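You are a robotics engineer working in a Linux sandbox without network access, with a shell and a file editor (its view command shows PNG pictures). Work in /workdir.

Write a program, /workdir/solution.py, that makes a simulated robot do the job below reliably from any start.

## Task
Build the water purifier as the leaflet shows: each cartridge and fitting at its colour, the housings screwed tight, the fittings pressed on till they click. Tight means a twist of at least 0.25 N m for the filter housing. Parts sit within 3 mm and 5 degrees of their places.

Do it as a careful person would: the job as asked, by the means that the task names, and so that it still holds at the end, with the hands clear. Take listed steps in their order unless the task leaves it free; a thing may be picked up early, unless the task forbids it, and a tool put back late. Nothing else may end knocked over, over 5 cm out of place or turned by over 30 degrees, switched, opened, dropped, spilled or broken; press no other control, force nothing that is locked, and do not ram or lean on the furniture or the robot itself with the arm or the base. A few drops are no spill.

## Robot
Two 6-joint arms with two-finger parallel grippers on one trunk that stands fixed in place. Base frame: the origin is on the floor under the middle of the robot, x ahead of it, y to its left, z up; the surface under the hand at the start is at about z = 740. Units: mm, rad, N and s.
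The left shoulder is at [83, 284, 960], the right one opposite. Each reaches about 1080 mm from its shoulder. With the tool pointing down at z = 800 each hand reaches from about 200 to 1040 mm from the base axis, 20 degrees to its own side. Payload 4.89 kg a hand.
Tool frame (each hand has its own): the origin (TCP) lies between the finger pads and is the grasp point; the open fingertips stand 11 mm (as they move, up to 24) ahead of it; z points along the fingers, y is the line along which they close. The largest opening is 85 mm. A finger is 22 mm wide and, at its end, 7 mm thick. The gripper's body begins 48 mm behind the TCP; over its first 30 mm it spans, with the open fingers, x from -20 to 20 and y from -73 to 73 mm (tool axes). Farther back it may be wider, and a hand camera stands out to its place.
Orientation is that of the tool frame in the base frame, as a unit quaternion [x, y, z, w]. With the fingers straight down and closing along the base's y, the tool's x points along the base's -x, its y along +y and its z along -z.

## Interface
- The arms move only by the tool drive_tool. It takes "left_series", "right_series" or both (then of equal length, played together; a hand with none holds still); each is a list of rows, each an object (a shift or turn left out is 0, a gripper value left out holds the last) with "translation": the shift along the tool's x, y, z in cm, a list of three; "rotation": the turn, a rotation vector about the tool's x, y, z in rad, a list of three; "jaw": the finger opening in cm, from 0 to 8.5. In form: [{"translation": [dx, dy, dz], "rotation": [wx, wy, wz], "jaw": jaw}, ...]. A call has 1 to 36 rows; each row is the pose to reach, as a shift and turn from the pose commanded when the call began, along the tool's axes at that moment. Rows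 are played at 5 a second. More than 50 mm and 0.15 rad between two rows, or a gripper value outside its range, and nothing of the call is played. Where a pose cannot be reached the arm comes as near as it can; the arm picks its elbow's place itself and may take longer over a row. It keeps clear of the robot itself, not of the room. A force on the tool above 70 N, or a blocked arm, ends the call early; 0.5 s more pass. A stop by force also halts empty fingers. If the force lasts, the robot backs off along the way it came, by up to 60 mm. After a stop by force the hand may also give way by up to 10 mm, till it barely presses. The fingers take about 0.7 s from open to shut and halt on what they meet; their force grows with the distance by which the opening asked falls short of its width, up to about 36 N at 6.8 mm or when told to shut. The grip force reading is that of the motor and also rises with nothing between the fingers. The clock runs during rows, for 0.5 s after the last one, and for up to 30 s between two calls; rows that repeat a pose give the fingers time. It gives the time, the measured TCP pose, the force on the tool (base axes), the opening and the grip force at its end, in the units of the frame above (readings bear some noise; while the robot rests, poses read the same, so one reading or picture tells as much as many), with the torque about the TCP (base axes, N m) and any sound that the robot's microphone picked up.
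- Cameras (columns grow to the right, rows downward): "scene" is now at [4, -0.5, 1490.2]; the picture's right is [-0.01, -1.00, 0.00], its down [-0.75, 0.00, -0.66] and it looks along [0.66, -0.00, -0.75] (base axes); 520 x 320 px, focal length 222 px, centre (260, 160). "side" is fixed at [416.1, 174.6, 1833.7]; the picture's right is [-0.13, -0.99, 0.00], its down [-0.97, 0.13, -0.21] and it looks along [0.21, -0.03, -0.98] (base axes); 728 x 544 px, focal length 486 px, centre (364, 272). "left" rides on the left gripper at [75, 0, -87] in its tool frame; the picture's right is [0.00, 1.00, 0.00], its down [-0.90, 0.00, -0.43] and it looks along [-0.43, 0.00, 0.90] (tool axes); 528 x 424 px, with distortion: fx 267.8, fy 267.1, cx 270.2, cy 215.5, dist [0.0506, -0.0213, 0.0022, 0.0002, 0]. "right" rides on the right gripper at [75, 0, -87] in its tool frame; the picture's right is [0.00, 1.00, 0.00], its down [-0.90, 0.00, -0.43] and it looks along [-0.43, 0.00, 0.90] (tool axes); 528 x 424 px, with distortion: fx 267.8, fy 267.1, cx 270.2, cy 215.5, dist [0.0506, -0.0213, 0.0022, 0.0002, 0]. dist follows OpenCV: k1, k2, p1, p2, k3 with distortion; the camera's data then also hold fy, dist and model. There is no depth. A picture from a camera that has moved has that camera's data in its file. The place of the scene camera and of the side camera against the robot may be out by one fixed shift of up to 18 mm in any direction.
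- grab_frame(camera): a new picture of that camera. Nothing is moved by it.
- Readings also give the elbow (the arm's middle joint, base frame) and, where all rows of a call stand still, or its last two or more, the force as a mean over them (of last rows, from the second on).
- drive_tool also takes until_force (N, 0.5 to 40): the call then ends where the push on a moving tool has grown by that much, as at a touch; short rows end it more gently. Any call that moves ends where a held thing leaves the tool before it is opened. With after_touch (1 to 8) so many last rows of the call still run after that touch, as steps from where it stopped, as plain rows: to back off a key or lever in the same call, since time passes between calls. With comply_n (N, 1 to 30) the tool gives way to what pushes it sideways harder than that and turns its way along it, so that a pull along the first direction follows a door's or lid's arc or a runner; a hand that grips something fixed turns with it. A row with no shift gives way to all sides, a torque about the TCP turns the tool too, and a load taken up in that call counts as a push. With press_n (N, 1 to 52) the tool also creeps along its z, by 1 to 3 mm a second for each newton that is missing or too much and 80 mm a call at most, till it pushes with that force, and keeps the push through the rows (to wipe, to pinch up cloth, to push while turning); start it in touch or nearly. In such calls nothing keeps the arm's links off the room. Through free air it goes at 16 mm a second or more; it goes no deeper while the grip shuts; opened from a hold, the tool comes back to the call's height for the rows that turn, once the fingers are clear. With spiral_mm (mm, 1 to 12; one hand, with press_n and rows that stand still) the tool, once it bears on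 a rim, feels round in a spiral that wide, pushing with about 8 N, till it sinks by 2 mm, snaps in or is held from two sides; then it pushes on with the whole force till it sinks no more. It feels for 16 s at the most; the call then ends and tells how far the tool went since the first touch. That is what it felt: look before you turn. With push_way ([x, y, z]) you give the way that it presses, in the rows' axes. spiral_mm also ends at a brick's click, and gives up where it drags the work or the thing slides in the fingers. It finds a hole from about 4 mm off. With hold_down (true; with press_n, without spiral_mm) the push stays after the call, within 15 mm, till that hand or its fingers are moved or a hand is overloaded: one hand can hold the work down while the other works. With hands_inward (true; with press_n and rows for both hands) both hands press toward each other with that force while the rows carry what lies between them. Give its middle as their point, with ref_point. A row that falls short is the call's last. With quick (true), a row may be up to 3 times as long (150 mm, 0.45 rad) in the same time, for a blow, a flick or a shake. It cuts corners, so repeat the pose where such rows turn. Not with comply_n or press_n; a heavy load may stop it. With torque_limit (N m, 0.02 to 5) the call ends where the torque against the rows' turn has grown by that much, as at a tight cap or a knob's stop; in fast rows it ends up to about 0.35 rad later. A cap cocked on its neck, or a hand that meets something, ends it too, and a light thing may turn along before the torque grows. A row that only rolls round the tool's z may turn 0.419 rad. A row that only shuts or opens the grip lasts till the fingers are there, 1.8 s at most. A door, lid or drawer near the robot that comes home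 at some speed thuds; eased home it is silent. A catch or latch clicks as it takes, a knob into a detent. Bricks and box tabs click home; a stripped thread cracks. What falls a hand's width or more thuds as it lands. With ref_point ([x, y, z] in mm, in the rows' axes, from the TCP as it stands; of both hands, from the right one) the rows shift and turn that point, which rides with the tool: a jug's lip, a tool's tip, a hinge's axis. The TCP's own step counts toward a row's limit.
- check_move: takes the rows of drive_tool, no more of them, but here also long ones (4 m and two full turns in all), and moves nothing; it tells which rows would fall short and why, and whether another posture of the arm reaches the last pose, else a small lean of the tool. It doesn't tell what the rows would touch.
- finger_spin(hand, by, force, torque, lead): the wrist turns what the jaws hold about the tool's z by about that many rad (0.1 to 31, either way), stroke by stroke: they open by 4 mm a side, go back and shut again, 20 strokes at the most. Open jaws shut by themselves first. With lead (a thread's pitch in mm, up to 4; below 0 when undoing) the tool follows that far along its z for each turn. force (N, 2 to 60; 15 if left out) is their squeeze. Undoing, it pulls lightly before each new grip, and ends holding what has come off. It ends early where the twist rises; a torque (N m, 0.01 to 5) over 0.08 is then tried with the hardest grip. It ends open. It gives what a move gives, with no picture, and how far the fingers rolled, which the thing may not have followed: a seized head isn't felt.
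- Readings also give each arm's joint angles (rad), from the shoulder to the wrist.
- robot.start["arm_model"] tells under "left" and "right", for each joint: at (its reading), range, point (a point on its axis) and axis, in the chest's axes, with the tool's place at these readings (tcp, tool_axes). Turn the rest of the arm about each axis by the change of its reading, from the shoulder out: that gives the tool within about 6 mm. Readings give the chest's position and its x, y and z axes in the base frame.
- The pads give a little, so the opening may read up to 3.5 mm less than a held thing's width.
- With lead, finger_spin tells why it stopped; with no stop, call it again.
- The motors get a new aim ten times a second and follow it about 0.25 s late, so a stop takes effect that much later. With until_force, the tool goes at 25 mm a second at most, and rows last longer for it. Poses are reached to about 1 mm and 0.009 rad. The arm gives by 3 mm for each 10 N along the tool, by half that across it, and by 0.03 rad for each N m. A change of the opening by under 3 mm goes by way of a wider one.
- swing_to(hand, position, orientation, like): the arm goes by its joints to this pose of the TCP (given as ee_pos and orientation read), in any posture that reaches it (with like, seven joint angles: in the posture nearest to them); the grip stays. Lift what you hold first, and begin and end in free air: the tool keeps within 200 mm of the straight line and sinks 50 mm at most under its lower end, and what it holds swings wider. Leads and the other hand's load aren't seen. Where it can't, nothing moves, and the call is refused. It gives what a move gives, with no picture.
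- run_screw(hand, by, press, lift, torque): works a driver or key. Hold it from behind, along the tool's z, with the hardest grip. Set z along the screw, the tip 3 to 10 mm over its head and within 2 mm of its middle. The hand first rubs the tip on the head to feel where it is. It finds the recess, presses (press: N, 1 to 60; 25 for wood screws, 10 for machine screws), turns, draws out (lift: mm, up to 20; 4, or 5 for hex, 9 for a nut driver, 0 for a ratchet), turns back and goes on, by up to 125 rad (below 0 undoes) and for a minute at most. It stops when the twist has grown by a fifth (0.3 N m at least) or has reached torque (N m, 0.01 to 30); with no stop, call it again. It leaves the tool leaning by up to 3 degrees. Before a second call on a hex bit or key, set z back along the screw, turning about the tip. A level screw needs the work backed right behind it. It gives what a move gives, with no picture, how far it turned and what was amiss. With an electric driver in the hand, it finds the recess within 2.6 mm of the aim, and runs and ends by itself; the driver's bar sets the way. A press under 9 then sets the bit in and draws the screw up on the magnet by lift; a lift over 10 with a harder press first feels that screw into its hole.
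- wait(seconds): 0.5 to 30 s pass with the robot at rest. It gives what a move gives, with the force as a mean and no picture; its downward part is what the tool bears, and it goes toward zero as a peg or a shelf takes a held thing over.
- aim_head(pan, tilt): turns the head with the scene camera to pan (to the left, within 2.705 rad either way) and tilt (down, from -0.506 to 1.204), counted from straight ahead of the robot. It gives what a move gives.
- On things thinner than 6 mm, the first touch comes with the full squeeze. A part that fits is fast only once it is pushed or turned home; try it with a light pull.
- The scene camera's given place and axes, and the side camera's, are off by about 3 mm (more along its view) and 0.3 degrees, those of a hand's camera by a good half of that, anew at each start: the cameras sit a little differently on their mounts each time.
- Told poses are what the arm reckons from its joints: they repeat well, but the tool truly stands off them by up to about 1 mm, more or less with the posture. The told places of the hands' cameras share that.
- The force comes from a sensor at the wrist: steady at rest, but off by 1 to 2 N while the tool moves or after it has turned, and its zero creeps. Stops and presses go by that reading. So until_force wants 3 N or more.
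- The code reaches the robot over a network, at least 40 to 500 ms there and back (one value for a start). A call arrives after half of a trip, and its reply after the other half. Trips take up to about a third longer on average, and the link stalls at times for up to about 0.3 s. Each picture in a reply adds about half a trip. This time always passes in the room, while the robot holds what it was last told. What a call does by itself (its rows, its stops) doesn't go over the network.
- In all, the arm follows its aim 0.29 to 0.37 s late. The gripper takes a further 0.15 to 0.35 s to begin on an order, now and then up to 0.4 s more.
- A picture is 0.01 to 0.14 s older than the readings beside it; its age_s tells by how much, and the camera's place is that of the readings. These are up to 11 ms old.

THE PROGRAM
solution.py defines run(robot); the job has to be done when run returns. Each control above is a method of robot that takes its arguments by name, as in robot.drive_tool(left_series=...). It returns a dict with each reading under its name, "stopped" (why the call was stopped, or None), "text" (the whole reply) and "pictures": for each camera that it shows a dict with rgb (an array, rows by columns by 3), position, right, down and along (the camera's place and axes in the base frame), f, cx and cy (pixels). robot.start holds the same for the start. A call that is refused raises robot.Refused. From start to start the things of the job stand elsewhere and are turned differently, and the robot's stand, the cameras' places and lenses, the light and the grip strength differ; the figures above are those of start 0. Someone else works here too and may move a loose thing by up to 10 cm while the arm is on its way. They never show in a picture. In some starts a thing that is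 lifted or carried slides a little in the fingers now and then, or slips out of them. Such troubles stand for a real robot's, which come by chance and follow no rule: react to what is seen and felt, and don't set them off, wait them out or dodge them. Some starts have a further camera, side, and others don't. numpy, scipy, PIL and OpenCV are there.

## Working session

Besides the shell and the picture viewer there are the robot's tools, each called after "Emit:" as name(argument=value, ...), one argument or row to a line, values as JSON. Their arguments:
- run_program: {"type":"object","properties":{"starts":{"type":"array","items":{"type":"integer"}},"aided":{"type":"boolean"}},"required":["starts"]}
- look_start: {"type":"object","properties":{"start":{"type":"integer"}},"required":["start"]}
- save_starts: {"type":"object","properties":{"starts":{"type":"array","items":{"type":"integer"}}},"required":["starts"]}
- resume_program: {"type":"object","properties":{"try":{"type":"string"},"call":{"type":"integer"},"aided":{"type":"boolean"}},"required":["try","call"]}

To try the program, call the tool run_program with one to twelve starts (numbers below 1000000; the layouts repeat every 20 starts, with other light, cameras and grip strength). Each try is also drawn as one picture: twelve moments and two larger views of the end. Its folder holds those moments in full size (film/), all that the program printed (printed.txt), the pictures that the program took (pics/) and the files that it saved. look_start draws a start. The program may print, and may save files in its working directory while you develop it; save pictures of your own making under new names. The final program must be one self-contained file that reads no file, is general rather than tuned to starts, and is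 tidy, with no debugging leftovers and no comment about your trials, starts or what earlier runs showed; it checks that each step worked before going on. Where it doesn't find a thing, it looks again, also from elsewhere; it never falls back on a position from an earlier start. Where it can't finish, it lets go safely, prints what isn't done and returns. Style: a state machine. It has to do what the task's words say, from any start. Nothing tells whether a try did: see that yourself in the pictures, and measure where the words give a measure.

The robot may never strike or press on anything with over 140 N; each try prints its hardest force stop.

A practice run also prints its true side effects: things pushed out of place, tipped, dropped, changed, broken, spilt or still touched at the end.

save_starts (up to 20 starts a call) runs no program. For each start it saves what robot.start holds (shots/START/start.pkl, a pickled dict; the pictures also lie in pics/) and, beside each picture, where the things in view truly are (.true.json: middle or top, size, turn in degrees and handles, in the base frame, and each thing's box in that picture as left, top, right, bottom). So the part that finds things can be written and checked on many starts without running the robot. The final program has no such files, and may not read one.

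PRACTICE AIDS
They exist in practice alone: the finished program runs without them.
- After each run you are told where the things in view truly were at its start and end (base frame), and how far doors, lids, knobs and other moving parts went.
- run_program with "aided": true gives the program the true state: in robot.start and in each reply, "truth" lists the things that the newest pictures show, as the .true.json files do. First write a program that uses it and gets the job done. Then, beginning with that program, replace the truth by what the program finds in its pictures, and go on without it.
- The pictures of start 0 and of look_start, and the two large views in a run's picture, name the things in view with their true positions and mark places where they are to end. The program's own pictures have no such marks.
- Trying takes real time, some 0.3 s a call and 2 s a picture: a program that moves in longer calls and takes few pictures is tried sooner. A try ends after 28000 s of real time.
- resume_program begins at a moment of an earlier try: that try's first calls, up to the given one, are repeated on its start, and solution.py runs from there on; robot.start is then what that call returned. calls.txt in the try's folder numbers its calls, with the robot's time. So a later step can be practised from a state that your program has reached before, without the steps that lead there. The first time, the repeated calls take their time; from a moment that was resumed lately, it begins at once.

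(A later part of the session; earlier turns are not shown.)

```bash
cd /workdir; cat src/30_view.py src/35_find.py
```

```text
# ------------------------------------------------------------------ pictures and fitting

def straightened(picture):
    """A picture's pixels without the lens's distortion, the mask of those that exist, and its lens."""
    lens = np.array([[picture["f"], 0, picture["cx"]], [0, picture.get("fy", picture["f"]), picture["cy"]], [0, 0, 1]])
    rgb = picture["rgb"].astype(np.float32)
    maps = cv2.initUndistortRectifyMap(lens, np.array(picture.get("dist", np.zeros(5))), None, lens,
                                       rgb.shape[1::-1], cv2.CV_32FC1)
    exists = cv2.remap(np.ones(rgb.shape[:2], np.uint8), *maps, cv2.INTER_NEAREST)
    return cv2.remap(rgb, *maps, cv2.INTER_CUBIC, borderMode=cv2.BORDER_REPLICATE), exists, lens


def grown(mask, by):
    return cv2.dilate(mask, np.ones((2 * by + 1, 2 * by + 1), np.uint8), borderValue=1)


class View:
    """A hand camera's picture.  Once balanced, its colours are such that the table is about (1, 1, 1)."""

    def __init__(self, picture, tool, opening, mount):
        rgb, exists, self.lens = straightened(picture)
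        self.rgb = cv2.GaussianBlur(rgb, (0, 0), 0.7)
        self.tool = tool
        self.remount(mount)
        fingers = self.cover([apply(tool, piece) for piece in finger_pieces(opening)])
        self.free = 1 - grown(fingers | (1 - exists), 3)
        self.hue = self.saturation = self.light = None

    def remount(self, mount):
        pose = self.tool @ mount
        self.eye, self.matrix = pose[:3, 3], self.lens @ inverse(pose)[:3]

    def taken_from(self, tool):
        """The view as it would be from another pose, which holds true of what rides with the hand."""
        view = copy.copy(self)
        view.eye, view.matrix = apply(tool @ inverse(self.tool), self.eye), self.matrix @ self.tool @ inverse(tool)
        view.tool = tool
        return view

    def balance(self, white):
        self.rgb /= white.astype(np.float32)
        logs = np.log(self.rgb.clip(0) + 0.04)
        reds, blues = logs[..., 0] - logs[..., 1], logs[..., 2] - logs[..., 1]
        self.hue, self.saturation = np.degrees(np.arctan2(blues, reds)), np.hypot(reds, blues)
        self.light = self.rgb.mean(-1)

    def project(self, points):
        q = apply(self.matrix, points)
        return q[..., :2] / np.maximum(q[..., 2:], 1)

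    def sample(self, image, pixels):
        flat = pixels.reshape(-1, 2).astype(np.float32)
        grid = np.resize(flat, (len(flat) // 1024 + 1, 1024, 2))
        values = cv2.remap(image, grid, None, cv2.INTER_LINEAR)
        return values.reshape(-1, *image.shape[2:])[:len(flat)].reshape(pixels.shape[:-1] + image.shape[2:])

    def shows(self, points):
        return self.sample(self.free, self.project(points)) > 0

    def cover(self, pieces):
        mask = np.zeros(self.rgb.shape[:2], np.uint8)
        for piece in pieces:
            corners = np.round(np.clip(self.project(piece), -3000, 3000) * 8).astype(np.int32)
            cv2.fillConvexPoly(mask, cv2.convexHull(corners), 1, shift=3)
        return mask

    def normals(self, rows):
        """The pixels of edge rows and their outward normals in the picture."""
        pixels = self.project(rows[:, :3])
        along = self.project(rows[:, :3] + 0.2 * rows[:, 3:6]) - pixels
        normals = unit(np.stack([along[:, 1], -along[:, 0]], 1))
        out = self.project(rows[:, :3] + 0.2 * rows[:, 6:9]) - pixels
        return pixels, normals * np.where((normals * out).sum(1) < 0, -1, 1)[:, None]


def table_white(views, table):
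    """The commonest colour on the table top, which is the table's own grey."""
    points = np.mgrid[500:1100:10, -650:650:10, table:table + 1].reshape(3, -1).T
    pixels = np.vstack([view.sample(view.rgb, view.project(points))[view.shows(points)] for view in views])
    chroma = np.log(pixels.clip(1))
    chroma -= chroma.mean(1, keepdims=True)
    mode = np.median(chroma, 0)
    for share in (50, 40, 30, 30):
        apart = np.linalg.norm(chroma - mode, axis=1)
        alike = apart <= np.percentile(apart, share)
        mode = np.median(chroma[alike], 0)
    return np.exp(mode) * np.median(pixels[alike])


@dataclass
class Match:
    """A body's edge points beside the edges that a view shows for them."""
    view: View
    points: np.ndarray
    normals: np.ndarray
    found: np.ndarray
    weights: np.ndarray

    def errors(self, pose):
        return ((self.view.project(apply(pose, self.points)) - self.found) * self.normals).sum(1)


def contrast(step, tints):
    """How well colour steps from inside to outside suit their tints."""
    grey = step.mean(-1, keepdims=True)
    untinted = np.sqrt(grey[..., 0] ** 2 + 2 * ((step - grey) ** 2).sum(-1))
    return np.where(tints.any(-1), (step * tints).sum(-1), untinted)


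def hidden_by(things, points, eye):
    sight = points + np.arange(2, 260, 6)[:, None, None] * unit(eye - points)
    hidden = np.zeros(len(points), bool)
    for thing in things:
        hidden |= thing.distance(sight, 2).min(0) < 1
    return hidden


def match_edges(view, body, pose, reach, others=(), masked=True):
    rows = body.edges(apply(inverse(pose), view.eye))
    if masked:
        points = apply(pose, rows[:, :3])
        rows = rows[view.shows(points) & ~hidden_by(others, points, view.eye)]
    pixels, normals = view.normals(moved_edges(pose, rows))
    offsets = np.arange(-reach - 1.5, reach + 1.6, 0.5)
    line = pixels[:, None] + offsets[:, None] * normals[:, None]
    aside = normals[:, None, ::-1] * (1, -1)
    colours = view.sample(view.rgb, np.array([line - aside, line, line + aside])).mean(0)
    response = contrast(colours[:, :-4] - colours[:, 4:], rows[:, None, 9:])
    offsets, middle = offsets[3:-3], response[:, 1:-1]
    peaks = np.where((middle >= response[:, :-2]) & (middle >= response[:, 2:]), middle, 0)
    best = (peaks / (1 + (offsets / reach) ** 2)).argmax(1)
    index = np.arange(len(rows))
    before, top, after = (response[index, best + k] for k in range(3))
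    where = offsets[best] + np.clip(0.25 * (after - before) / np.maximum(2 * top - before - after, 1e-6), -0.5, 0.5)
    weights = np.clip((peaks[index, best] - 0.025) / 0.06, 0, 1)
    return Match(view, rows[:, :3], normals, pixels + where[:, None] * normals, weights)


def robust_step(errors_of, weights, spread, stiffness, strayed):
    """One Gauss-Newton solution that discounts outliers and is held near zero by a stiffness."""
    count = len(stiffness)
    errors = errors_of(np.zeros(count))
    slopes = np.stack([(errors_of(1e-3 * e) - errors) / 1e-3 for e in np.eye(count)], 1)
    step = np.zeros(count)
    for _ in range(6):
        weighted = slopes.T * weights / (1 + ((errors + slopes @ step) / spread) ** 2)
        step = -np.linalg.solve(weighted @ slopes + np.diag(stiffness), weighted @ errors + stiffness * strayed)
    return step


def freedom(shifts=(), turns=()):
    """The ways in which a fit may move a body: a step of 1 is 1 mm or 1 degree."""
    return np.array([[*v, 0, 0, 0] for v in shifts] + [[0, 0, 0, *deg(v)] for v in turns])


def fit(body, pose, views, ways, reaches=(6, 4, 2.5, 2), others=()):
    """Moves a body onto its edges in the views; gives the pose and the share of edges found there."""
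    pivot = apply(pose, body.middle)
    total = np.zeros(len(ways))

    def pose_at(amounts):
        move = amounts @ ways
        return shift(pivot + move[:3]) @ turn(move[3:]) @ shift(-pivot) @ pose

    for reach in reaches:
        matches = [match_edges(view, body, pose_at(total), reach, others) for view in views]
        weights = np.concatenate([m.weights for m in matches])
        if len(weights) < 12:
            return pose, 0.0

        def errors_of(step):
            return np.concatenate([m.errors(pose_at(total + step)) for m in matches])

        total = total + robust_step(errors_of, weights, reach / 4, np.full(len(ways), 0.02), total)
    return pose_at(total), float(np.mean(weights * np.exp(-0.5 * errors_of(0) ** 2)))


def calibrate(views, base):
    """Finds how a camera sits on its hand from views of the base and of the fingertips."""
    def arrange(amounts):
        mount = shift(amounts[:3]) @ CAMERA_MOUNT @ turn(deg(amounts[3:6]))
        for view in views:
            view.remount(mount)
        return mount, shift(amounts[6:9]) @ base @ turn(deg(amounts[9]) * Z)

    total = np.zeros(10)
    stiffness = np.array([0.3] * 3 + [30] * 3 + [0.001, 0.001, 10, 0.001])
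    for reach in (9, 6, 4, 2, 2):
        pose = arrange(total)[1]
        on_base = [match_edges(view, BASE.body, pose, reach) for view in views]
        on_pads = [match_edges(view, PADS, view.tool, reach, masked=False) for view in views]
        weights = np.concatenate([m.weights for m in on_base + on_pads])

        def errors_of(step):
            pose = arrange(total + step)[1]
            return np.concatenate([m.errors(pose) for m in on_base] + [m.errors(m.view.tool) for m in on_pads])

        total = total + robust_step(errors_of, weights, reach / 4, stiffness, total)
    return *arrange(total), float(np.mean(weights * np.exp(-0.5 * errors_of(0) ** 2)))



# ------------------------------------------------------------------ finding things

WORK_AREA = ((260, -1000), (1150, 800))
GOOD = 0.8


class Search:
    """Lays views over each other, level by level, on a grid over a stretch of the table."""

    def __init__(self, views, low, high, cell, known=()):
        self.views, self.low, self.cell = views, np.array(low, float), cell
        self.size = tuple(np.ceil((np.array(high) - low) / cell).astype(int))
        self.points = np.dstack([*(self.low[:, None, None] + cell * np.indices(self.size)), np.zeros(self.size)])
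        self.open = [view.free.astype(np.float32) for view in views]
        self.colours, self.levels = {}, {}
        for thing in known:
            self.leave_out(thing)

    def leave_out(self, thing):
        for view, unexplained in zip(self.views, self.open):
            unexplained[grown(view.cover(thing.pieces()), 2) > 0] = 0
        self.levels.clear()

    def level(self, colour, z):
        """For each cell at height z, how much the views agree that it has the colour."""
        z = 3 * round(z / 3)
        if colour not in self.colours:
            self.colours[colour] = [colour(view).astype(np.float32) for view in self.views]
        if (colour, z) not in self.levels:
            cells = np.array([[0, self.cell, self.low[0]], [self.cell, 0, self.low[1]], [0, 0, z], [0, 0, 1]])
            sums = sum(cv2.warpPerspective(cv2.merge([likeness * unexplained, unexplained]), view.matrix @ cells,
                                           self.size[::-1], flags=cv2.INTER_LINEAR | cv2.WARP_INVERSE_MAP)
                       for view, likeness, unexplained in zip(self.views, self.colours[colour], self.open))
            self.levels[colour, z] = sums[..., 0] / (sums[..., 1] + 0.3)
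        return self.levels[colour, z]

    def scores(self, kind, pose):
        """How well the kind's spots suit the views when the pose is shifted to each cell."""
        total = np.zeros(self.size, np.float32)
        for colour, points, weight in kind.seen_at(pose).spots:
            for point in apply(pose, points):
                steps = np.round(point[:2] / self.cell).astype(int)
                here, there = ([slice(max(0, k), max(0, n + min(0, k))) for k, n in zip(way * steps, self.size)]
                               for way in (-1, 1))
                total[tuple(here)] += np.float32(weight / len(points)) * self.level(colour, point[2])[tuple(there)]
        return total

    def guesses(self, kind, rest, count, allowed=True):
        """The best allowed cells and headings for a thing that rests in this way, with their scores."""
        spread = max(np.linalg.norm(apply(rest, points)[:, :2], axis=1).max() for _, points, _ in kind.spots)
        step = min(30, 100 * self.cell / spread) if has_heading(kind, rest) else 360
        poses = [turn(deg(angle) * Z) @ rest for angle in np.arange(-kind.sweep, kind.sweep, step)]
        best, which = np.full(self.size, -1, np.float32), np.zeros(self.size, int)
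        for k, pose in enumerate(poses):
            scores = self.scores(kind, pose)
            which[scores > best] = k
            best = np.maximum(best, scores)
        best *= allowed
        for _ in range(count):
            cell = np.unravel_index(best.argmax(), self.size)
            yield best[cell], shift(self.points[cell]) @ poses[which[cell]]
            cv2.circle(best, (int(cell[1]), int(cell[0])), int(max(spread, 20) / self.cell), -1, -1)


@dataclass
class Reading:
    """A pose that a part may have: how well its outline fits there, and its merit against other readings."""
    merit: float
    quality: float
    pose: np.ndarray


def has_heading(kind, pose):
    return not kind.round or bool(abs(pose[2, 2]) < 0.95)


def variants(kind, pose):
    """A guessed pose, and the turns of it that colour alone cannot tell from it."""
    step = 360
    if has_heading(kind, pose):
        step = 90 if kind.small else 180 if kind is HOUSING else 360
    middle = apply(pose, kind.body.middle)
    return [shift(middle) @ turn(deg(angle) * Z) @ shift(-middle) @ pose for angle in range(0, 360, step)]


def postures(kind, pose):
    """All the ways in which a part might rest where it seems to have this pose."""
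    middle, floor = apply(pose, kind.body.middle), apply(pose, kind.body.points)[:, 2].min()
    return [shift(middle[:2], floor) @ turn(deg(angle) * Z) @ rest
            for rest in kind.resting() for angle in range(0, 360, 60 if has_heading(kind, rest) else 360)]


def nearest_views(kind, pose, views):
    views = [view for view in views if view.shows(apply(pose, kind.body.points[::7])).mean() > 0.4]
    return sorted(views, key=lambda view: np.linalg.norm(view.eye - pose[:3, 3]))[:4]


def measure(kind, pose, views, others):
    """Fits a part that rests on level ground to the nearest views that show it."""
    views = nearest_views(kind, pose, views)
    return fit(kind.seen_at(pose).body, pose, views, level_ways(kind, pose), (5, 3, 2), others) if views else (pose, 0.0)


def measure_aslant(kind, pose, views, others):
    """Fits a part that may lean on something, which takes two views."""
    views, reaches = nearest_views(kind, pose, views), (9, 9, 6, 4, 2.5, 2)
    return fit(kind.seen_at(pose).body, pose, views, all_ways(kind, pose), reaches, others) if views[1:] else (pose, 0.0)


def level_ways(kind, pose):
    return freedom([X, Y], [Z] * has_heading(kind, pose))


def all_ways(kind, pose):
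    return freedom([X, Y, Z], pose[:3, :3].T[:2 if kind.round else 3])


def refit(body, pose, views, likely, unlikely, others=()):
    """Fits a body close to where it is expected.  A wider fit counts only where it is clearly better."""
    best = fit(body, pose, views, likely, (4, 2.5, 2), others)
    for ways, margin in ((likely, 0.05), (unlikely, 0.15)):
        wider = fit(body, best[0], views, ways, (9, 6, 4, 2.5, 2), others) if len(ways) and best[1] < 1 - margin else best
        best = wider if wider[1] > best[1] + margin else best
    return best


def with_heading(kind, pose, views):
    """A standing gauge's heading shows only in its red needle, which rests at -135 degrees.
    Where glare hides the needle, the heading stays as it was."""
    if kind is not GAUGE or pose[2, 2] < 0.95:
        return pose
    redness, dial = np.zeros(360), [hoops(radius, kind.body.height, count=360) for radius in range(3, 10)]
    for view in (view for view in views if view.shows(apply(pose, dial)).all()):
        centred = fit(kind.body, pose, [view], freedom([X, Y]), (3, 2))[0]
        redness += view.sample(view.rgb, view.project(apply(centred, dial))).mean(0) @ (1, -0.7, -0.3)
    redness = np.mean([np.roll(redness, k) for k in range(-6, 7)], axis=0)
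    plain = redness.max() > np.roll(redness, -redness.argmax())[40:-40].max() + 0.04
    return pose @ turn(deg(redness.argmax() + 135) * Z) if plain else pose


class Assembly:
    """The base and all that is mounted on it, to be fitted as one body."""
    middle = BASE.body.middle

    def __init__(self, pose, things):
        self.things = [Thing(thing.kind, inverse(pose) @ thing.pose) for thing in things]

    def edges(self, eye):
        seen = []
        for thing in self.things:
            rows = moved_edges(thing.pose, thing.kind.body.edges(apply(inverse(thing.pose), eye)))
            seen.append(rows[~hidden_by([other for other in self.things[1:] if other is not thing], rows[:, :3], eye)])
        return np.vstack(seen)


def sits_at(kind, pose, seat):
    """A housing may stand farther off, since the fingers will centre it on its thread."""
    offset, lean = (8, 8) if kind is HOUSING else (3, 5)
    return apart(pose, seat) < offset and angle_between(pose[:3, 2], seat[:3, 2]) < deg(lean)


class Scene:
    """What stands where on the table."""

    def __init__(self):
        self.level = 740.0
        self.table = None
        self.things = []

    def all(self, kind):
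        return [thing for thing in self.things if thing.kind is kind]

    def loose(self, kind):
        return [thing for thing in self.all(kind) if not thing.mounted]

    def besides(self, *things):
        return [thing for thing in self.things if thing not in things]

    @property
    def masking(self):
        """The things on which no part is looked for."""
        return [thing for thing in self.things if thing.kind not in (TRAY, *RACKS)]

    def margin(self, points):
        """How far points are inside the stretch of the table on which things stand."""
        local = apply(inverse(self.table), points)
        return np.minimum(local[..., 0], TABLE_HALF_WIDTH - 30 - abs(local[..., 1]))

    def from_wall(self, points):
        """A wall may stand just beyond the table's left end."""
        return TABLE_HALF_WIDTH + 30 - apply(inverse(self.table), points)[..., 1]

    def on_tray(self, points, inside):
        return np.any([(abs(apply(inverse(tray.pose), points)[..., :2]) < TRAY_HALF - inside).all(-1)
                       for tray in self.all(TRAY)], axis=0)

    def on_deck(self, points):
        return (abs(apply(inverse(self.base.pose), points)[..., :2]) < BASE.body.half[:2]).all(-1)

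    def floor(self, points):
        return self.level + np.maximum(TRAY_FLOOR * self.on_tray(points, 3), DECK * self.on_deck(points))

    def settled(self, kind, pose):
        """The pose, lowered or raised till the part rests on the table, on a tray or on the base."""
        floor = self.floor(apply(pose, kind.body.middle))
        return shift(0, 0, floor - apply(pose, kind.body.points)[:, 2].min()) @ pose

    def furniture(self, kind, search, others):
        """The pose of a large thing, or None."""
        fits = [fit(kind.body, pose, search.views, level_ways(kind, pose), (8, 4, 2), others)
                for score, pose in search.guesses(kind, shift(0, 0, self.level), 2) if score > 0.3]
        pose, quality = max(fits, key=lambda entry: entry[1], default=(None, 0))
        return pose if quality > 0.3 else None

    def furnish(self, search):
        """Finds the table, the base, the leaflet and the trays; tells whether all were found."""
        self.things.clear()
        self.table = self.furniture(TABLE, search, ())
        for kind in (BASE, LEAFLET, TRAY, TRAY):
            pose = self.furniture(kind, search, self.things)
            if pose is not None:
                self.things.append(Thing(kind, pose))
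                search.leave_out(self.things[-1])
        trays = sorted(self.all(TRAY), key=lambda tray: tray.middle[1])
        self.things += [Thing(rack, tray.pose) for rack, tray in zip(RACKS, trays)]
        return self.table is not None and len(self.things) == 6

    def stock(self, views):
        """Finds all loose parts on the table and the trays afresh."""
        self.things = [thing for thing in self.things if thing.kind not in KIT or self.on_deck(thing.middle)]
        search = Search(views, *WORK_AREA, 3, self.masking)
        for kind, count in KIT.items():
            for _ in range(count - len(self.all(kind))):
                if self.enlist(kind, views, self.table_readings(kind, search, kind.least + 0.1)):
                    search.leave_out(self.things[-1])

    def guesses(self, kind, search, rests, allowed, raised=0.0):
        """Scores and poses by colour alone, of a part that rests on what is under it, or so far over the table."""
        lift, count = shift(0, 0, self.level + max(raised, 2)), 8 if kind is SPOUT else 2 if raised else 3
        return [(score, pose if raised else self.settled(kind, pose))
                for rest in rests for score, pose in search.guesses(kind, lift @ rest, count, allowed)]

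    def readings(self, kind, views, guesses, good):
        """Fits a part from the better guesses.  Where no fit on level ground is good, it may lean on something."""
        enough, found = 0.6 * max([0.5] + [score for score, _ in guesses]), []
        starts = [(score, start) for score, pose in guesses if score >= enough for start in variants(kind, pose)]
        for score, start in starts:
            pose, quality = measure(kind, start, views, self.things)
            found.append(Reading(quality + 0.5 * score, quality, pose))
        ranked = sorted(zip(found, starts), key=lambda entry: -entry[0].merit)
        for _, (score, start) in ranked[:8] if all(reading.quality < good for reading in found) else ():
            pose, quality = measure_aslant(kind, shift(0, 0, 6) @ start, views, self.things)
            found.append(Reading(quality - 0.12 + 0.5 * score, quality - 0.12, pose))
        return found

    def table_readings(self, kind, search, good):
        """Readings on the table and the trays, where most parts stand.
        Only on a tray can a spout stand, or a ring lie on rails."""
        standing, *tipped = kind.resting()
        on_table, on_tray = self.margin(search.points) > 0, self.on_tray(search.points, 25)
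        guesses = self.guesses(kind, search, [standing], on_tray if kind is SPOUT else on_table)
        if kind is RING:
            guesses += self.guesses(kind, search, [standing], on_tray, RAIL_TOP)
        found = self.readings(kind, search.views, guesses, good)
        if kind.small or all(reading.quality < good for reading in found):
            lying = self.readings(kind, search.views, self.guesses(kind, search, tipped, on_table), good)
            found += [replace(reading, merit=reading.merit - 0.1 * kind.small) for reading in lying]
        return found

    def deck_readings(self, kind, views):
        """Readings on the base, on a boss or on a cartridge.  A spout finds no rest there."""
        around = self.base.middle[:2]
        known = [thing for thing in self.things if thing.kind in KIT and not (kind.small and thing.kind in CARTRIDGES)]
        search = Search(views, around - 150, around + 150, 3, known)
        heights = () if kind is SPOUT else (DECK, BOSS_TOP, BOSS_TOP + CARTRIDGES[0].body.height)
        guesses = [self.guesses(kind, search, kind.resting(), self.on_deck(search.points), height) for height in heights]
        return self.readings(kind, views, sum(guesses, []), GOOD)

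    def seat_readings(self, kind, views, seat):
        """Readings at a part's seat, upright or leaning."""
        return self.readings(kind, views, [(0.6, seat @ turn(lean)) for lean in (0 * Z, *deg(8) * circle(6))], GOOD)

    def enlist(self, kind, views, readings):
        """Adds a part by the best of the readings that are good enough; tells whether there was one."""
        fair = [reading for reading in readings if reading.quality > kind.least]
        if fair:
            self.things.append(Thing(kind, with_heading(kind, max(fair, key=lambda reading: reading.merit).pose, views)))
        return bool(fair)

    def seek(self, kind, views, around, reach, seat=None):
        """Looks for a part round a point, on the base, and at a seat if one is given; tells whether it was found."""
        search = Search(views, around[:2] - reach, around[:2] + reach, 3, self.masking)
        found = self.table_readings(kind, search, GOOD)
        if all(reading.quality < GOOD for reading in found) and self.on_deck(search.points).any():
            found += self.deck_readings(kind, views) + ([] if seat is None else self.seat_readings(kind, views, seat))
        return self.enlist(kind, views, found)

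    def confirm(self, thing, views):
        """Measures a loose part anew; tells whether it is still there in the last of the views."""
        kind, pose, others = thing.kind, thing.pose, self.besides(thing)
        if kind.small:
            pose, quality = measure(kind, pose, views, others)
            rivals = [measure(kind, other, views, others) for other in postures(kind, pose) if 0.2 < quality < 0.8]
            pose = max([(pose, quality + 0.1), *rivals], key=lambda entry: entry[1])[0]
        body, unlikely = kind.seen_at(pose).body, all_ways(kind, pose) if len(views) > 1 else ()
        pose, quality = refit(body, pose, views, level_ways(kind, pose), unlikely, others)
        there = min(quality, fit(body, pose, views[-1:], level_ways(kind, pose), (2,), others)[1]) > kind.least
        if there:
            thing.pose = with_heading(kind, max(pose, self.settled(kind, pose), key=lambda p: p[2, 3]), views)
        return there

    def in_plain_sight(self, thing, view, share):
        points = apply(thing.pose, thing.kind.body.points[::5])
        return (view.shows(points) & ~hidden_by(self.besides(thing), points, view.eye)).mean() > share

    def review(self, view, target):
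        """Follows up the loose parts near the target that the view shows plainly."""
        for thing in self.besides(target):
            near = thing.kind in KIT and not thing.mounted and apart(thing.pose, target.pose) < 220
            plain = near and self.in_plain_sight(thing, view, 0.85)
            if plain and measure(thing.kind, thing.pose, [view], self.besides(thing))[1] < 0.25:
                self.things.remove(thing)
                if not self.seek(thing.kind, [view], thing.middle, 130):
                    self.things.append(thing)

    @property
    def base(self):
        return self.all(BASE)[0]

    @property
    def built(self):
        return [self.base] + [thing for thing in self.things if thing.mounted]

    def move_base(self, pose):
        move = pose @ inverse(self.base.pose)
        for thing in self.built:
            thing.pose = move @ thing.pose

    def confirm_base(self, views):
        """Measures the base anew, with all that is mounted on it; tells whether it is still there."""
        pose = self.base.pose
        pose, quality = refit(Assembly(pose, self.built), pose, views, level_ways(BASE, pose), (), self.besides(*self.built))
        if quality > PRESENT:
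            self.move_base(pose)
        return quality > PRESENT

    def seek_base(self, views):
        around = self.base.middle[:2]
        pose = self.furniture(BASE, Search(views, around - 320, around + 320, 5), ())
        if pose is not None:
            self.move_base(pose)
        return pose is not None

    def confirm_seat(self, thing, seat, views):
        """Tells whether the views show the part at the seat, and if so takes its measured pose.
        A bung that lies askew in its hole looks much like a seated one, so it has to fit well."""
        kind = thing.kind
        pose, quality = refit(kind.body, seat, views, level_ways(kind, seat), all_ways(kind, seat), self.besides(thing))
        sits = quality > kind.least + 0.22 * (kind is BUNG) and sits_at(kind, pose, seat)
        if sits:
            thing.pose = pose
        return sits
```

```bash
cd /workdir; cat src/40_hand.py src/50_plan.py
```

```text
# ------------------------------------------------------------------ moving a hand

HOMES = {"left": (380, 330, 1250), "right": (380, -500, 1250)}
MOST_ROWS = 36
STEP, TWIST, FAST_ROLL = 46.0, 0.14, 0.38


class Trouble(Exception):
    """Something did not go as planned."""


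class Hand:
    """One arm with its gripper and its camera."""

    def __init__(self, robot, name):
        self.robot, self.name, self.reply = robot, name, robot.start
        self.arm = Arm(np.add(robot.start["chest position"], robot.start["arm_model"][name]["point"][0]))
        self.home = placed(FINGERS_DOWN, HOMES[name])
        self.mount, self.white = CAMERA_MOUNT, None

    def reading(self, key):
        return np.array(self.reply[f"{self.name}_{key}"])

    @property
    def tool(self):
        return placed(turn(Rotation.from_quat(self.reading("orientation")).as_rotvec()), self.reading("ee_pos"))

    @property
    def opening(self):
        return float(self.reading("width").clip(0, WIDEST))

    @property
    def roll(self):
        return float(self.arm.roll(self.tool))

    @property
    def torque(self):
        return float(self.reading("wrist_torque")[2])

    @property
    def parked(self):
        return apart(self.tool, self.home) < 10

    def distance_when_parked(self, points):
        """The distance of points from upright posts that hold the parked hand, its shoulder and the trunk."""
        feet = np.array([self.home[:3, 3] + (-30, 0, 90), self.arm.root * (1, 0.83, 0), (-20, 0, 0)])
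        offsets = np.minimum(points[..., None, :] - feet, (np.inf, np.inf, 0))
        return (np.sqrt(np.einsum("...i,...i", offsets, offsets)) - (130, 168, 130)).min(-1)

    def heard_click(self):
        return any(sound in str(self.reply.get("heard")) for sound in ("snap", "click"))

    def look(self):
        picture = self.robot.grab_frame(camera=self.name)["pictures"][self.name]
        view = View(picture, self.tool, self.opening, self.mount)
        if self.white is not None:
            view.balance(self.white)
        return view

    def rows(self, tools):
        moves = inverse(self.tool) @ np.array(tools)
        return [{"translation": (move[:3, 3] / 10).tolist(), "rotation": rotvec_of(move).tolist()} for move in moves]

    def play(self, rows, **options):
        """Plays the rows of one call; tells whether it was stopped."""
        self.reply = self.robot.drive_tool(**{f"{self.name}_series": rows}, **options)
        return bool(self.reply["stopped"])

    def follow(self, tools, **options):
        """Goes through any number of poses, turning by under half a turn a call; tells whether it was stopped."""
        while tools:
            rows = self.rows(tools[:MOST_ROWS])
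            rows = list(itertools.takewhile(lambda row: np.linalg.norm(row["rotation"]) < 2.95, rows))
            if self.play(rows, **options):
                return True
            tools = tools[len(rows):] if apart(self.tool, tools[len(rows) - 1]) < 10 else []
        return False

    def travel(self, corners, step=STEP):
        """Goes from corner to corner through free air, pausing for a row at each."""
        for way in (corners, corners[-1:]):
            lines = [self.arm.line(start, end, step, TWIST) + [end] for start, end in zip([self.tool, *way], way)]
            if self.follow(sum(lines, [])):
                raise Trouble(self.reply["stopped"])
            if apart(self.tool, way[-1]) < 4 and turned_apart(self.tool, way[-1]) < 0.05:
                return
        raise Trouble("the arm fell short of its aim")

    def feel(self, start, end, force):
        """Goes slowly from the start to the end, or till it touches; tells whether it touched."""
        tools = self.arm.line(start, end, max(2.5, apart(start, end) / 30), TWIST)
        return self.follow(self.arm.line(self.tool, start, 4, TWIST / 2) + tools, until_force=force)

    def spiral(self):
        """Feels round for the way straight down."""
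        self.play([{"translation": [0, 0, 0]}] * 6, press_n=10, spiral_mm=4, push_way=(-self.tool[2, :3]).tolist())

    def pause(self):
        self.reply = self.robot.wait(seconds=1)

    def grip(self, opening):
        if abs(opening - self.opening) > 2:
            self.play([{"jaw": float(np.clip(opening, 0, WIDEST)) / 10}])

    def twist(self, hold, angle, step=FAST_ROLL, lead=0.0, **options):
        """Turns the tool round the axis of a part, along a thread of the given lead; tells whether it was stopped."""
        axis = -hold.pose[2, :3]
        step = min(step, FAST_ROLL if axis[2] > 0.999 else TWIST)
        rows = [{"translation": (hold.turning(a, lead)[:3, 3] / 10).tolist(), "rotation": (a * axis).tolist()}
                for a in np.linspace(0, angle, int(abs(angle) / step) + 2)[1:MOST_ROWS + 1]]
        return abs(angle) > 0.02 and self.play(rows, **options)


def travel_together(hands, goals):
    """Brings both hands straight to poses with the fingers down."""
    lines = [hand.arm.line(hand.tool, goal, STEP, TWIST) for hand, goal in zip(hands, goals)]
    count = max(map(len, lines)) + 1
    series = {f"{hand.name}_series": hand.rows(line + line[-1:] * (count - len(line)))
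              for hand, line in zip(hands, lines)}
    reply = hands[0].robot.drive_tool(**series)
    for hand in hands:
        hand.reply = reply


# ------------------------------------------------------------------ planning

ROOMY = 12.0
TIGHT = 2.0
LIFT = 35.0


@dataclass(eq=False)
class Hold:
    """A way to hold a part: the tool's pose in the part's frame, and how far it backs off to be clear.
    Holds of one family differ only in their heading.  A makeshift hold serves only to move a part aside."""
    width: float
    pose: np.ndarray
    cost: float
    family: int
    makeshift: bool = False
    back: float = 0.0

    @property
    def opening(self):
        return self.width + (6 if self.makeshift else 12)

    def backed(self, tool, share=1.0):
        return tool @ shift(0, 0, -share * self.back)

    def turning(self, angle, lead=0.0):
        """The tool's move, in its own frame, that screws the part down by an angle."""
        return inverse(self.pose) @ shift(0, 0, -lead * angle / (2 * np.pi)) @ turn(-angle * Z) @ self.pose


def clear_holds(body, holds, gap):
    """Those of the holds in which the hand clears the part itself."""
    for hold in holds:
        hold.back = tip_ahead(hold.width) - apply(inverse(hold.pose), body.points)[:, 2].min() + 22
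        way = np.array([hold.backed(hold.pose, share) for share in np.linspace(0, 1, 8)])
        balls = carried(way, hand_balls(hold.opening))
        if (body.distance(balls[..., :3]) - balls[..., 3]).min() > gap:
            yield hold


@functools.lru_cache(None)
def proper_holds(kind):
    holds, tilts = [], {way * tilt for way in (-1, 1) for tilt in (0, 10, 20, 30, 45, 60, 90, 120, 135, 150, 180)}
    for family, (grip, tilt) in enumerate(itertools.product(kind.grips, sorted(tilts))):
        leaning = turn(deg(tilt) * Y) @ FINGERS_DOWN @ shift(0, 0, grip.beyond - tip_ahead(grip.width))
        holds += [Hold(grip.width, shift(grip.point) @ turn(deg(angle) * Z) @ leaning, grip.cost, family)
                  for angle in grip.headings]
    return list(clear_holds(kind.body, holds, 4))


def makeshift_holds(thing):
    """Pinches from above with the fingertips, across any of a part's solids and at any heading."""
    body, across, holds = thing.kind.body, np.arange(-40, 41), []
    between = np.array([[(x, y, z) for y in across] for x in (-11, -5, 0, 5, 11) for z in (0, -6, -14)])
    cores = np.vstack([solid.core for solid in body.solids])
    for point, angle, tilt in itertools.product(cores, range(0, 360, 15), (-25, 0, 25)):
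        pose = placed(inverse(thing.pose) @ turn(deg(angle) * Z) @ turn(deg(tilt) * Y) @ FINGERS_DOWN, point)
        air = across[body.distance(apply(pose, between)).min(0) > 0]
        low, high = air[air < 0].max(initial=-WIDEST), air[air > 0].min(initial=WIDEST)
        width = float(high - low - 1)
        if width < 70:
            pose = pose @ shift(0, (low + high) / 2, 1.5 - tip_ahead(width))
            holds.append(Hold(width, pose, width / 5 + np.linalg.norm(point - body.middle) / 20, len(holds), True))
    return list(clear_holds(body, holds, 1.5))


@dataclass
class Options:
    """What it costs each hand, by each of the holds, to take or leave a thing somewhere."""
    holds: list
    costs: np.ndarray


@dataclass
class Plan:
    """A hand takes a thing by a hold and brings it to a goal, which is its seat or a free spot."""
    cost: float
    hand: "Hand"
    thing: Thing
    hold: Hold
    goal: np.ndarray
    mounts: bool = True

    @property
    def grasp(self):
        return self.thing.pose @ self.hold.pose


def cheapest(plans):
    return min((plan for plan in plans if plan and np.isfinite(plan.cost)), key=lambda plan: plan.cost, default=None)


class Planner:
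    """Chooses holds, spots and ways that keep a hand clear of the scene and of the other hand.
    It shuns the tool poses at which something went wrong, the more so for the hand to which it happened."""

    def __init__(self, scene, hands):
        self.scene, self.hands = scene, hands
        self.shunned = []

    def room(self, hand, tools, of_hand, skip, enough):
        """How far the hand stays from everything at each pose, counted up to `enough`."""
        balls = hand.arm.balls(tools, of_hand)
        points, radii = balls[..., :3], balls[..., 3]
        low, high = points.reshape(-1, 3).min(0), points.reshape(-1, 3).max(0)
        gaps = np.minimum(radii + enough, self.scene.from_wall(points))
        for thing in self.scene.besides(skip):
            if np.linalg.norm(thing.middle - thing.middle.clip(low, high)) < thing.kind.body.extent + 60 + enough:
                level = points[..., 2] - radii - enough < thing.top
                gaps[level] = thing.distance(points[level], gaps[level])
        for other in self.hands:
            if other is not hand:
                gaps = np.minimum(gaps, other.distance_when_parked(points))
        grounded = points[..., 2] - 1.15 * radii - self.scene.level < TRAY_FLOOR
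        grounded[grounded] = (points[..., 2] - 1.15 * radii)[grounded] < self.scene.floor(points[grounded])
        return np.where(grounded, 0, gaps - radii).min(-1)

    def options(self, thing, pose, holds, rise=LIFT):
        """The options to take or leave the thing at a pose, and to raise it there."""
        tools = pose @ np.array([hold.pose for hold in holds])
        lean = np.degrees(np.arccos(np.clip(-tools[:, 2, 2], -1, 1)))
        moves = [-share * np.array([[hold.back] for hold in holds]) * tools[:, :3, 2] for share in (0, 0.3, 0.6, 1)]
        sweeps = np.repeat(tools[:, None], 6, 1)
        sweeps[..., :3, 3] += np.stack(np.broadcast_arrays(*moves, rise / 2 * Z, rise * Z), 1)
        costs = np.array([hand.arm.strain(sweeps).max(1) for hand in self.hands])
        costs += lean / 12 + 2 * ramp(lean, 45, 62) + [hold.cost for hold in holds]
        for hand, other in self.shunned:
            near = np.linalg.norm(tools[:, :3, 3] - other[:3, 3], axis=1) < 25
            costs += 3 * near * ramp((tools[:, :3, :3] * other[:3, :3]).sum((1, 2)), 2.5, 3)
            costs[self.hands.index(hand)] += 2 * near
        costs[:, (lean > 62) | (abs(tools[:, 2, 1]) > 0.25)] = np.inf
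        openings = np.array([hold.opening for hold in holds])
        for (k, hand), opening in itertools.product(enumerate(self.hands), set(openings)):
            fair = np.isfinite(costs[k]) & (openings == opening)
            if fair.any():
                room = self.room(hand, sweeps[fair], hand_balls(opening), thing, ROOMY).min(1)
                least = 0.1 if holds[0].makeshift else TIGHT
                costs[k, fair] += np.where(room > least, 4 * ramp(room, ROOMY, least) ** 2, np.inf)
        return Options(holds, costs)

    def pairing(self, thing, taking, goal, leaving, mounts=True):
        """The best plan by the options to take the thing and to leave it at the goal."""
        holds = taking.holds
        poses, families = np.array([hold.pose for hold in holds]), np.array([hold.family for hold in holds])
        any_heading = thing.kind.round and not (mounts and thing.kind.keyed)
        first, second = np.nonzero(families[:, None] == families if any_heading else np.eye(len(holds)))
        plans = []
        for k, hand in enumerate(self.hands):
            now, then, last = (hand.arm.roll(tools) for tools in (hand.tool, thing.pose @ poses, goal @ poses))
            costs = taking.costs[k, first] + leaving.costs[k, second] + 0.3 * hand.parked
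            costs += 0.15 * (abs(then[first] - now) + abs(last[second] - then[first]))
            hold, seated = holds[first[costs.argmin()]], holds[second[costs.argmin()]]
            plans.append(Plan(costs.min(), hand, thing, hold, goal @ seated.pose @ inverse(hold.pose), mounts))
        return cheapest(plans)

    def free_spots(self, thing, near, count=5):
        """Places on the bare table with room round them, the handiest first."""
        points = np.mgrid[400:900:12, -500:500:12, self.scene.level:self.scene.level + 1].reshape(3, -1).T
        room = np.minimum(self.scene.margin(points) - 15, 90) * ~self.scene.on_tray(points, 0)
        for other in self.scene.besides(thing):
            room = other.distance(points + 10 * Z, room)
        costs = np.linalg.norm(points - near, axis=1) - 4 * room
        costs[room < thing.kind.body.half[:2].max() + 12] = np.inf
        while count and np.isfinite(costs.min()):
            spot, count = points[costs.argmin()], count - 1
            costs[np.linalg.norm(points - spot, axis=1) < 90] = np.inf
            yield spot

    def stopovers(self, thing, taking, spots, rests):
        """Plans that leave the thing at one of the spots, resting in one of the given ways."""
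        for spot, rest in itertools.product(spots, rests) if np.isfinite(taking.costs.min()) else ():
            for angle in range(0, 360, 45 if has_heading(thing.kind, rest) else 360):
                goal = shift(spot[:2], self.scene.level) @ turn(deg(angle) * Z) @ rest
                points = apply(goal, thing.kind.body.points)
                if min(other.distance(points, 10).min() for other in self.scene.besides(thing)) > 8:
                    plan = self.pairing(thing, taking, goal, self.options(thing, goal, taking.holds), mounts=False)
                    if plan:
                        yield replace(plan, cost=plan.cost + 4)

    def mounting(self, things, seat, hover):
        """The best next move that brings one of the things to the seat, or nearer to it."""
        kind, holds = things[0].kind, proper_holds(things[0].kind)
        leaving = self.options(things[0], seat, holds, hover)
        takings = {thing: self.options(thing, thing.pose, holds) for thing in things}
        standing = [np.eye(4)] * (kind is not SPOUT)
        lying = [rest for rest in kind.resting() if abs(rest[2, 2]) < 0.1]

        def direct(thing, taking):
            heading_unsure = kind.keyed and standing and not thing.upright
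            return None if heading_unsure else self.pairing(thing, taking, seat, leaving)

        def stood_up(thing, taking):
            return cheapest([direct(thing, taking), *self.stopovers(thing, taking, [thing.middle], standing)])

        def detours(rests, sequel):
            for thing in things:
                spots, pose = self.free_spots(thing, (thing.middle + seat[:3, 3]) / 2), thing.pose
                for plan in self.stopovers(thing, takings[thing], spots, rests):
                    thing.pose = plan.goal
                    onward = sequel(thing, self.options(thing, plan.goal, holds))
                    thing.pose = pose
                    yield onward and replace(plan, cost=plan.cost + onward.cost)

        best = cheapest(direct(thing, takings[thing]) for thing in things)
        for dear, rests, sequel in ((9, standing, direct), (22, lying, stood_up)):
            if not best or best.cost > dear:
                best = cheapest([best, *detours(rests, sequel)])
        return best or self.clearing(things)

    def removal(self, thing):
        """A plan that takes a part to a free spot: standing if it can, else as it lies."""
        spots = list(self.free_spots(thing, thing.middle, 3))
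        as_it_lies = shift(-thing.middle[:2], -thing.bottom) @ thing.pose
        standing = [np.eye(4)] * (thing.kind is not SPOUT)
        return (cheapest(self.stopovers(thing, self.options(thing, thing.pose, proper_holds(thing.kind)), spots, standing))
                or cheapest(self.stopovers(thing, self.options(thing, thing.pose, makeshift_holds(thing)), spots, [as_it_lies])))

    def clearing(self, things):
        """A plan that takes one of the things out of a cramped place, or else a loose part that is in the way."""
        def gap(other):
            return min(other.distance(thing.middle[None], 100)[0] * (other is not thing) for thing in things)

        loose = [other for kind in KIT for other in self.scene.loose(kind) if gap(other) < 90]
        return next(filter(None, map(self.removal, sorted(loose, key=gap))), None)

    def viewpoint(self, plan):
        """A clear pose above the grasp, and beside it if there is room, for a second angle on the part."""
        before = plan.hold.backed(plan.grasp)
        tools = np.array([plan.hand.arm.within_reach(shift(0, 0, rise) @ before @ shift(0, side, 0))
                          for rise in (max(self.scene.level + 180 - before[2, 3], 40), 0) for side in (45, -45, 0)])
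        return tools[self.room(plan.hand, tools, hand_balls(plan.hold.opening), None, 25).round().argmax()]

    def spin(self, hand, tool, hold, thing):
        """The longest range of the last joint through which the hand can turn round the thing."""
        rolls = np.linspace(-2.9, 2.9, 59)
        tools = np.array([tool @ hold.turning(angle) for angle in hand.arm.roll(tool) - rolls])
        room = self.room(hand, tools, hand_balls(hold.opening), thing, ROOMY)
        clear = np.isfinite(hand.arm.strain(tools) + hand.arm.strain(hold.backed(tools))) & (room > TIGHT)
        runs = [[roll for roll, _ in run] for free, run in itertools.groupby(zip(rolls, clear), lambda e: e[1]) if free]
        longest = max(runs, key=len, default=[0])
        return longest[0], longest[-1]

    def screwing(self, thing, seat):
        """A plan that takes a seated housing at the start of the longest stroke; a far one with a leaning hand."""
        steep = {hold.family: hold for hold in proper_holds(thing.kind) if hold.pose[2, 2] < -0.9}
        plans = []
        for hand, hold in itertools.product(self.hands, steep.values()):
            low, high = self.spin(hand, seat @ hold.pose, hold, thing)
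            start = seat @ hold.pose @ hold.turning(hand.arm.roll(seat @ hold.pose) - high)
            cost = hand.arm.strain(hold.backed(start)) + 0.5 * hand.parked + 100 * (1 + hold.pose[2, 2]) + low - high
            plans.append(Plan(cost if high - low > 0.6 else np.inf, hand, thing, hold, start @ inverse(hold.pose)))
        return cheapest(plans)

    def route(self, hand, goal, of_hand, skip, slope=0.0):
        """The corners of the shortest clear way to the goal: straight, or up, across and down again.
        Where it cannot rise or sink on the spot, it does so over a share of the way, the slope."""
        start, best, least = hand.tool, None, np.inf
        inward = slope * (goal - start)[:2, 3]
        for level in np.arange(min(start[2, 3], goal[2, 3]), 1280, 30):
            raised = [hand.arm.within_reach(shift(way * inward, level - end[2, 3]) @ end)
                      for end, way in ((start, 1), (goal, -1)) if level > end[2, 3] + 5]
            corners = [start, *raised, goal]
            tools = np.array(sum((hand.arm.line(a, b, 10, 0.07) for a, b in zip(corners, corners[1:])), [start]))
            if len(tools) > least:
                break
            room = self.room(hand, tools, of_hand, skip, 25)
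            passable = room[-1] > -2 and room.min() > min(TIGHT, room[0] - 1, room[-1] - 1)
            cost = len(tools) + (((25 - room) / 5) ** 2).sum() + 30 * np.isinf(hand.arm.strain(tools[2:-1])).sum()
            if passable and cost < least:
                best, least = corners[1:], cost
        return best if best or slope > 0.3 else self.route(hand, goal, of_hand, skip, slope + 0.2)
```

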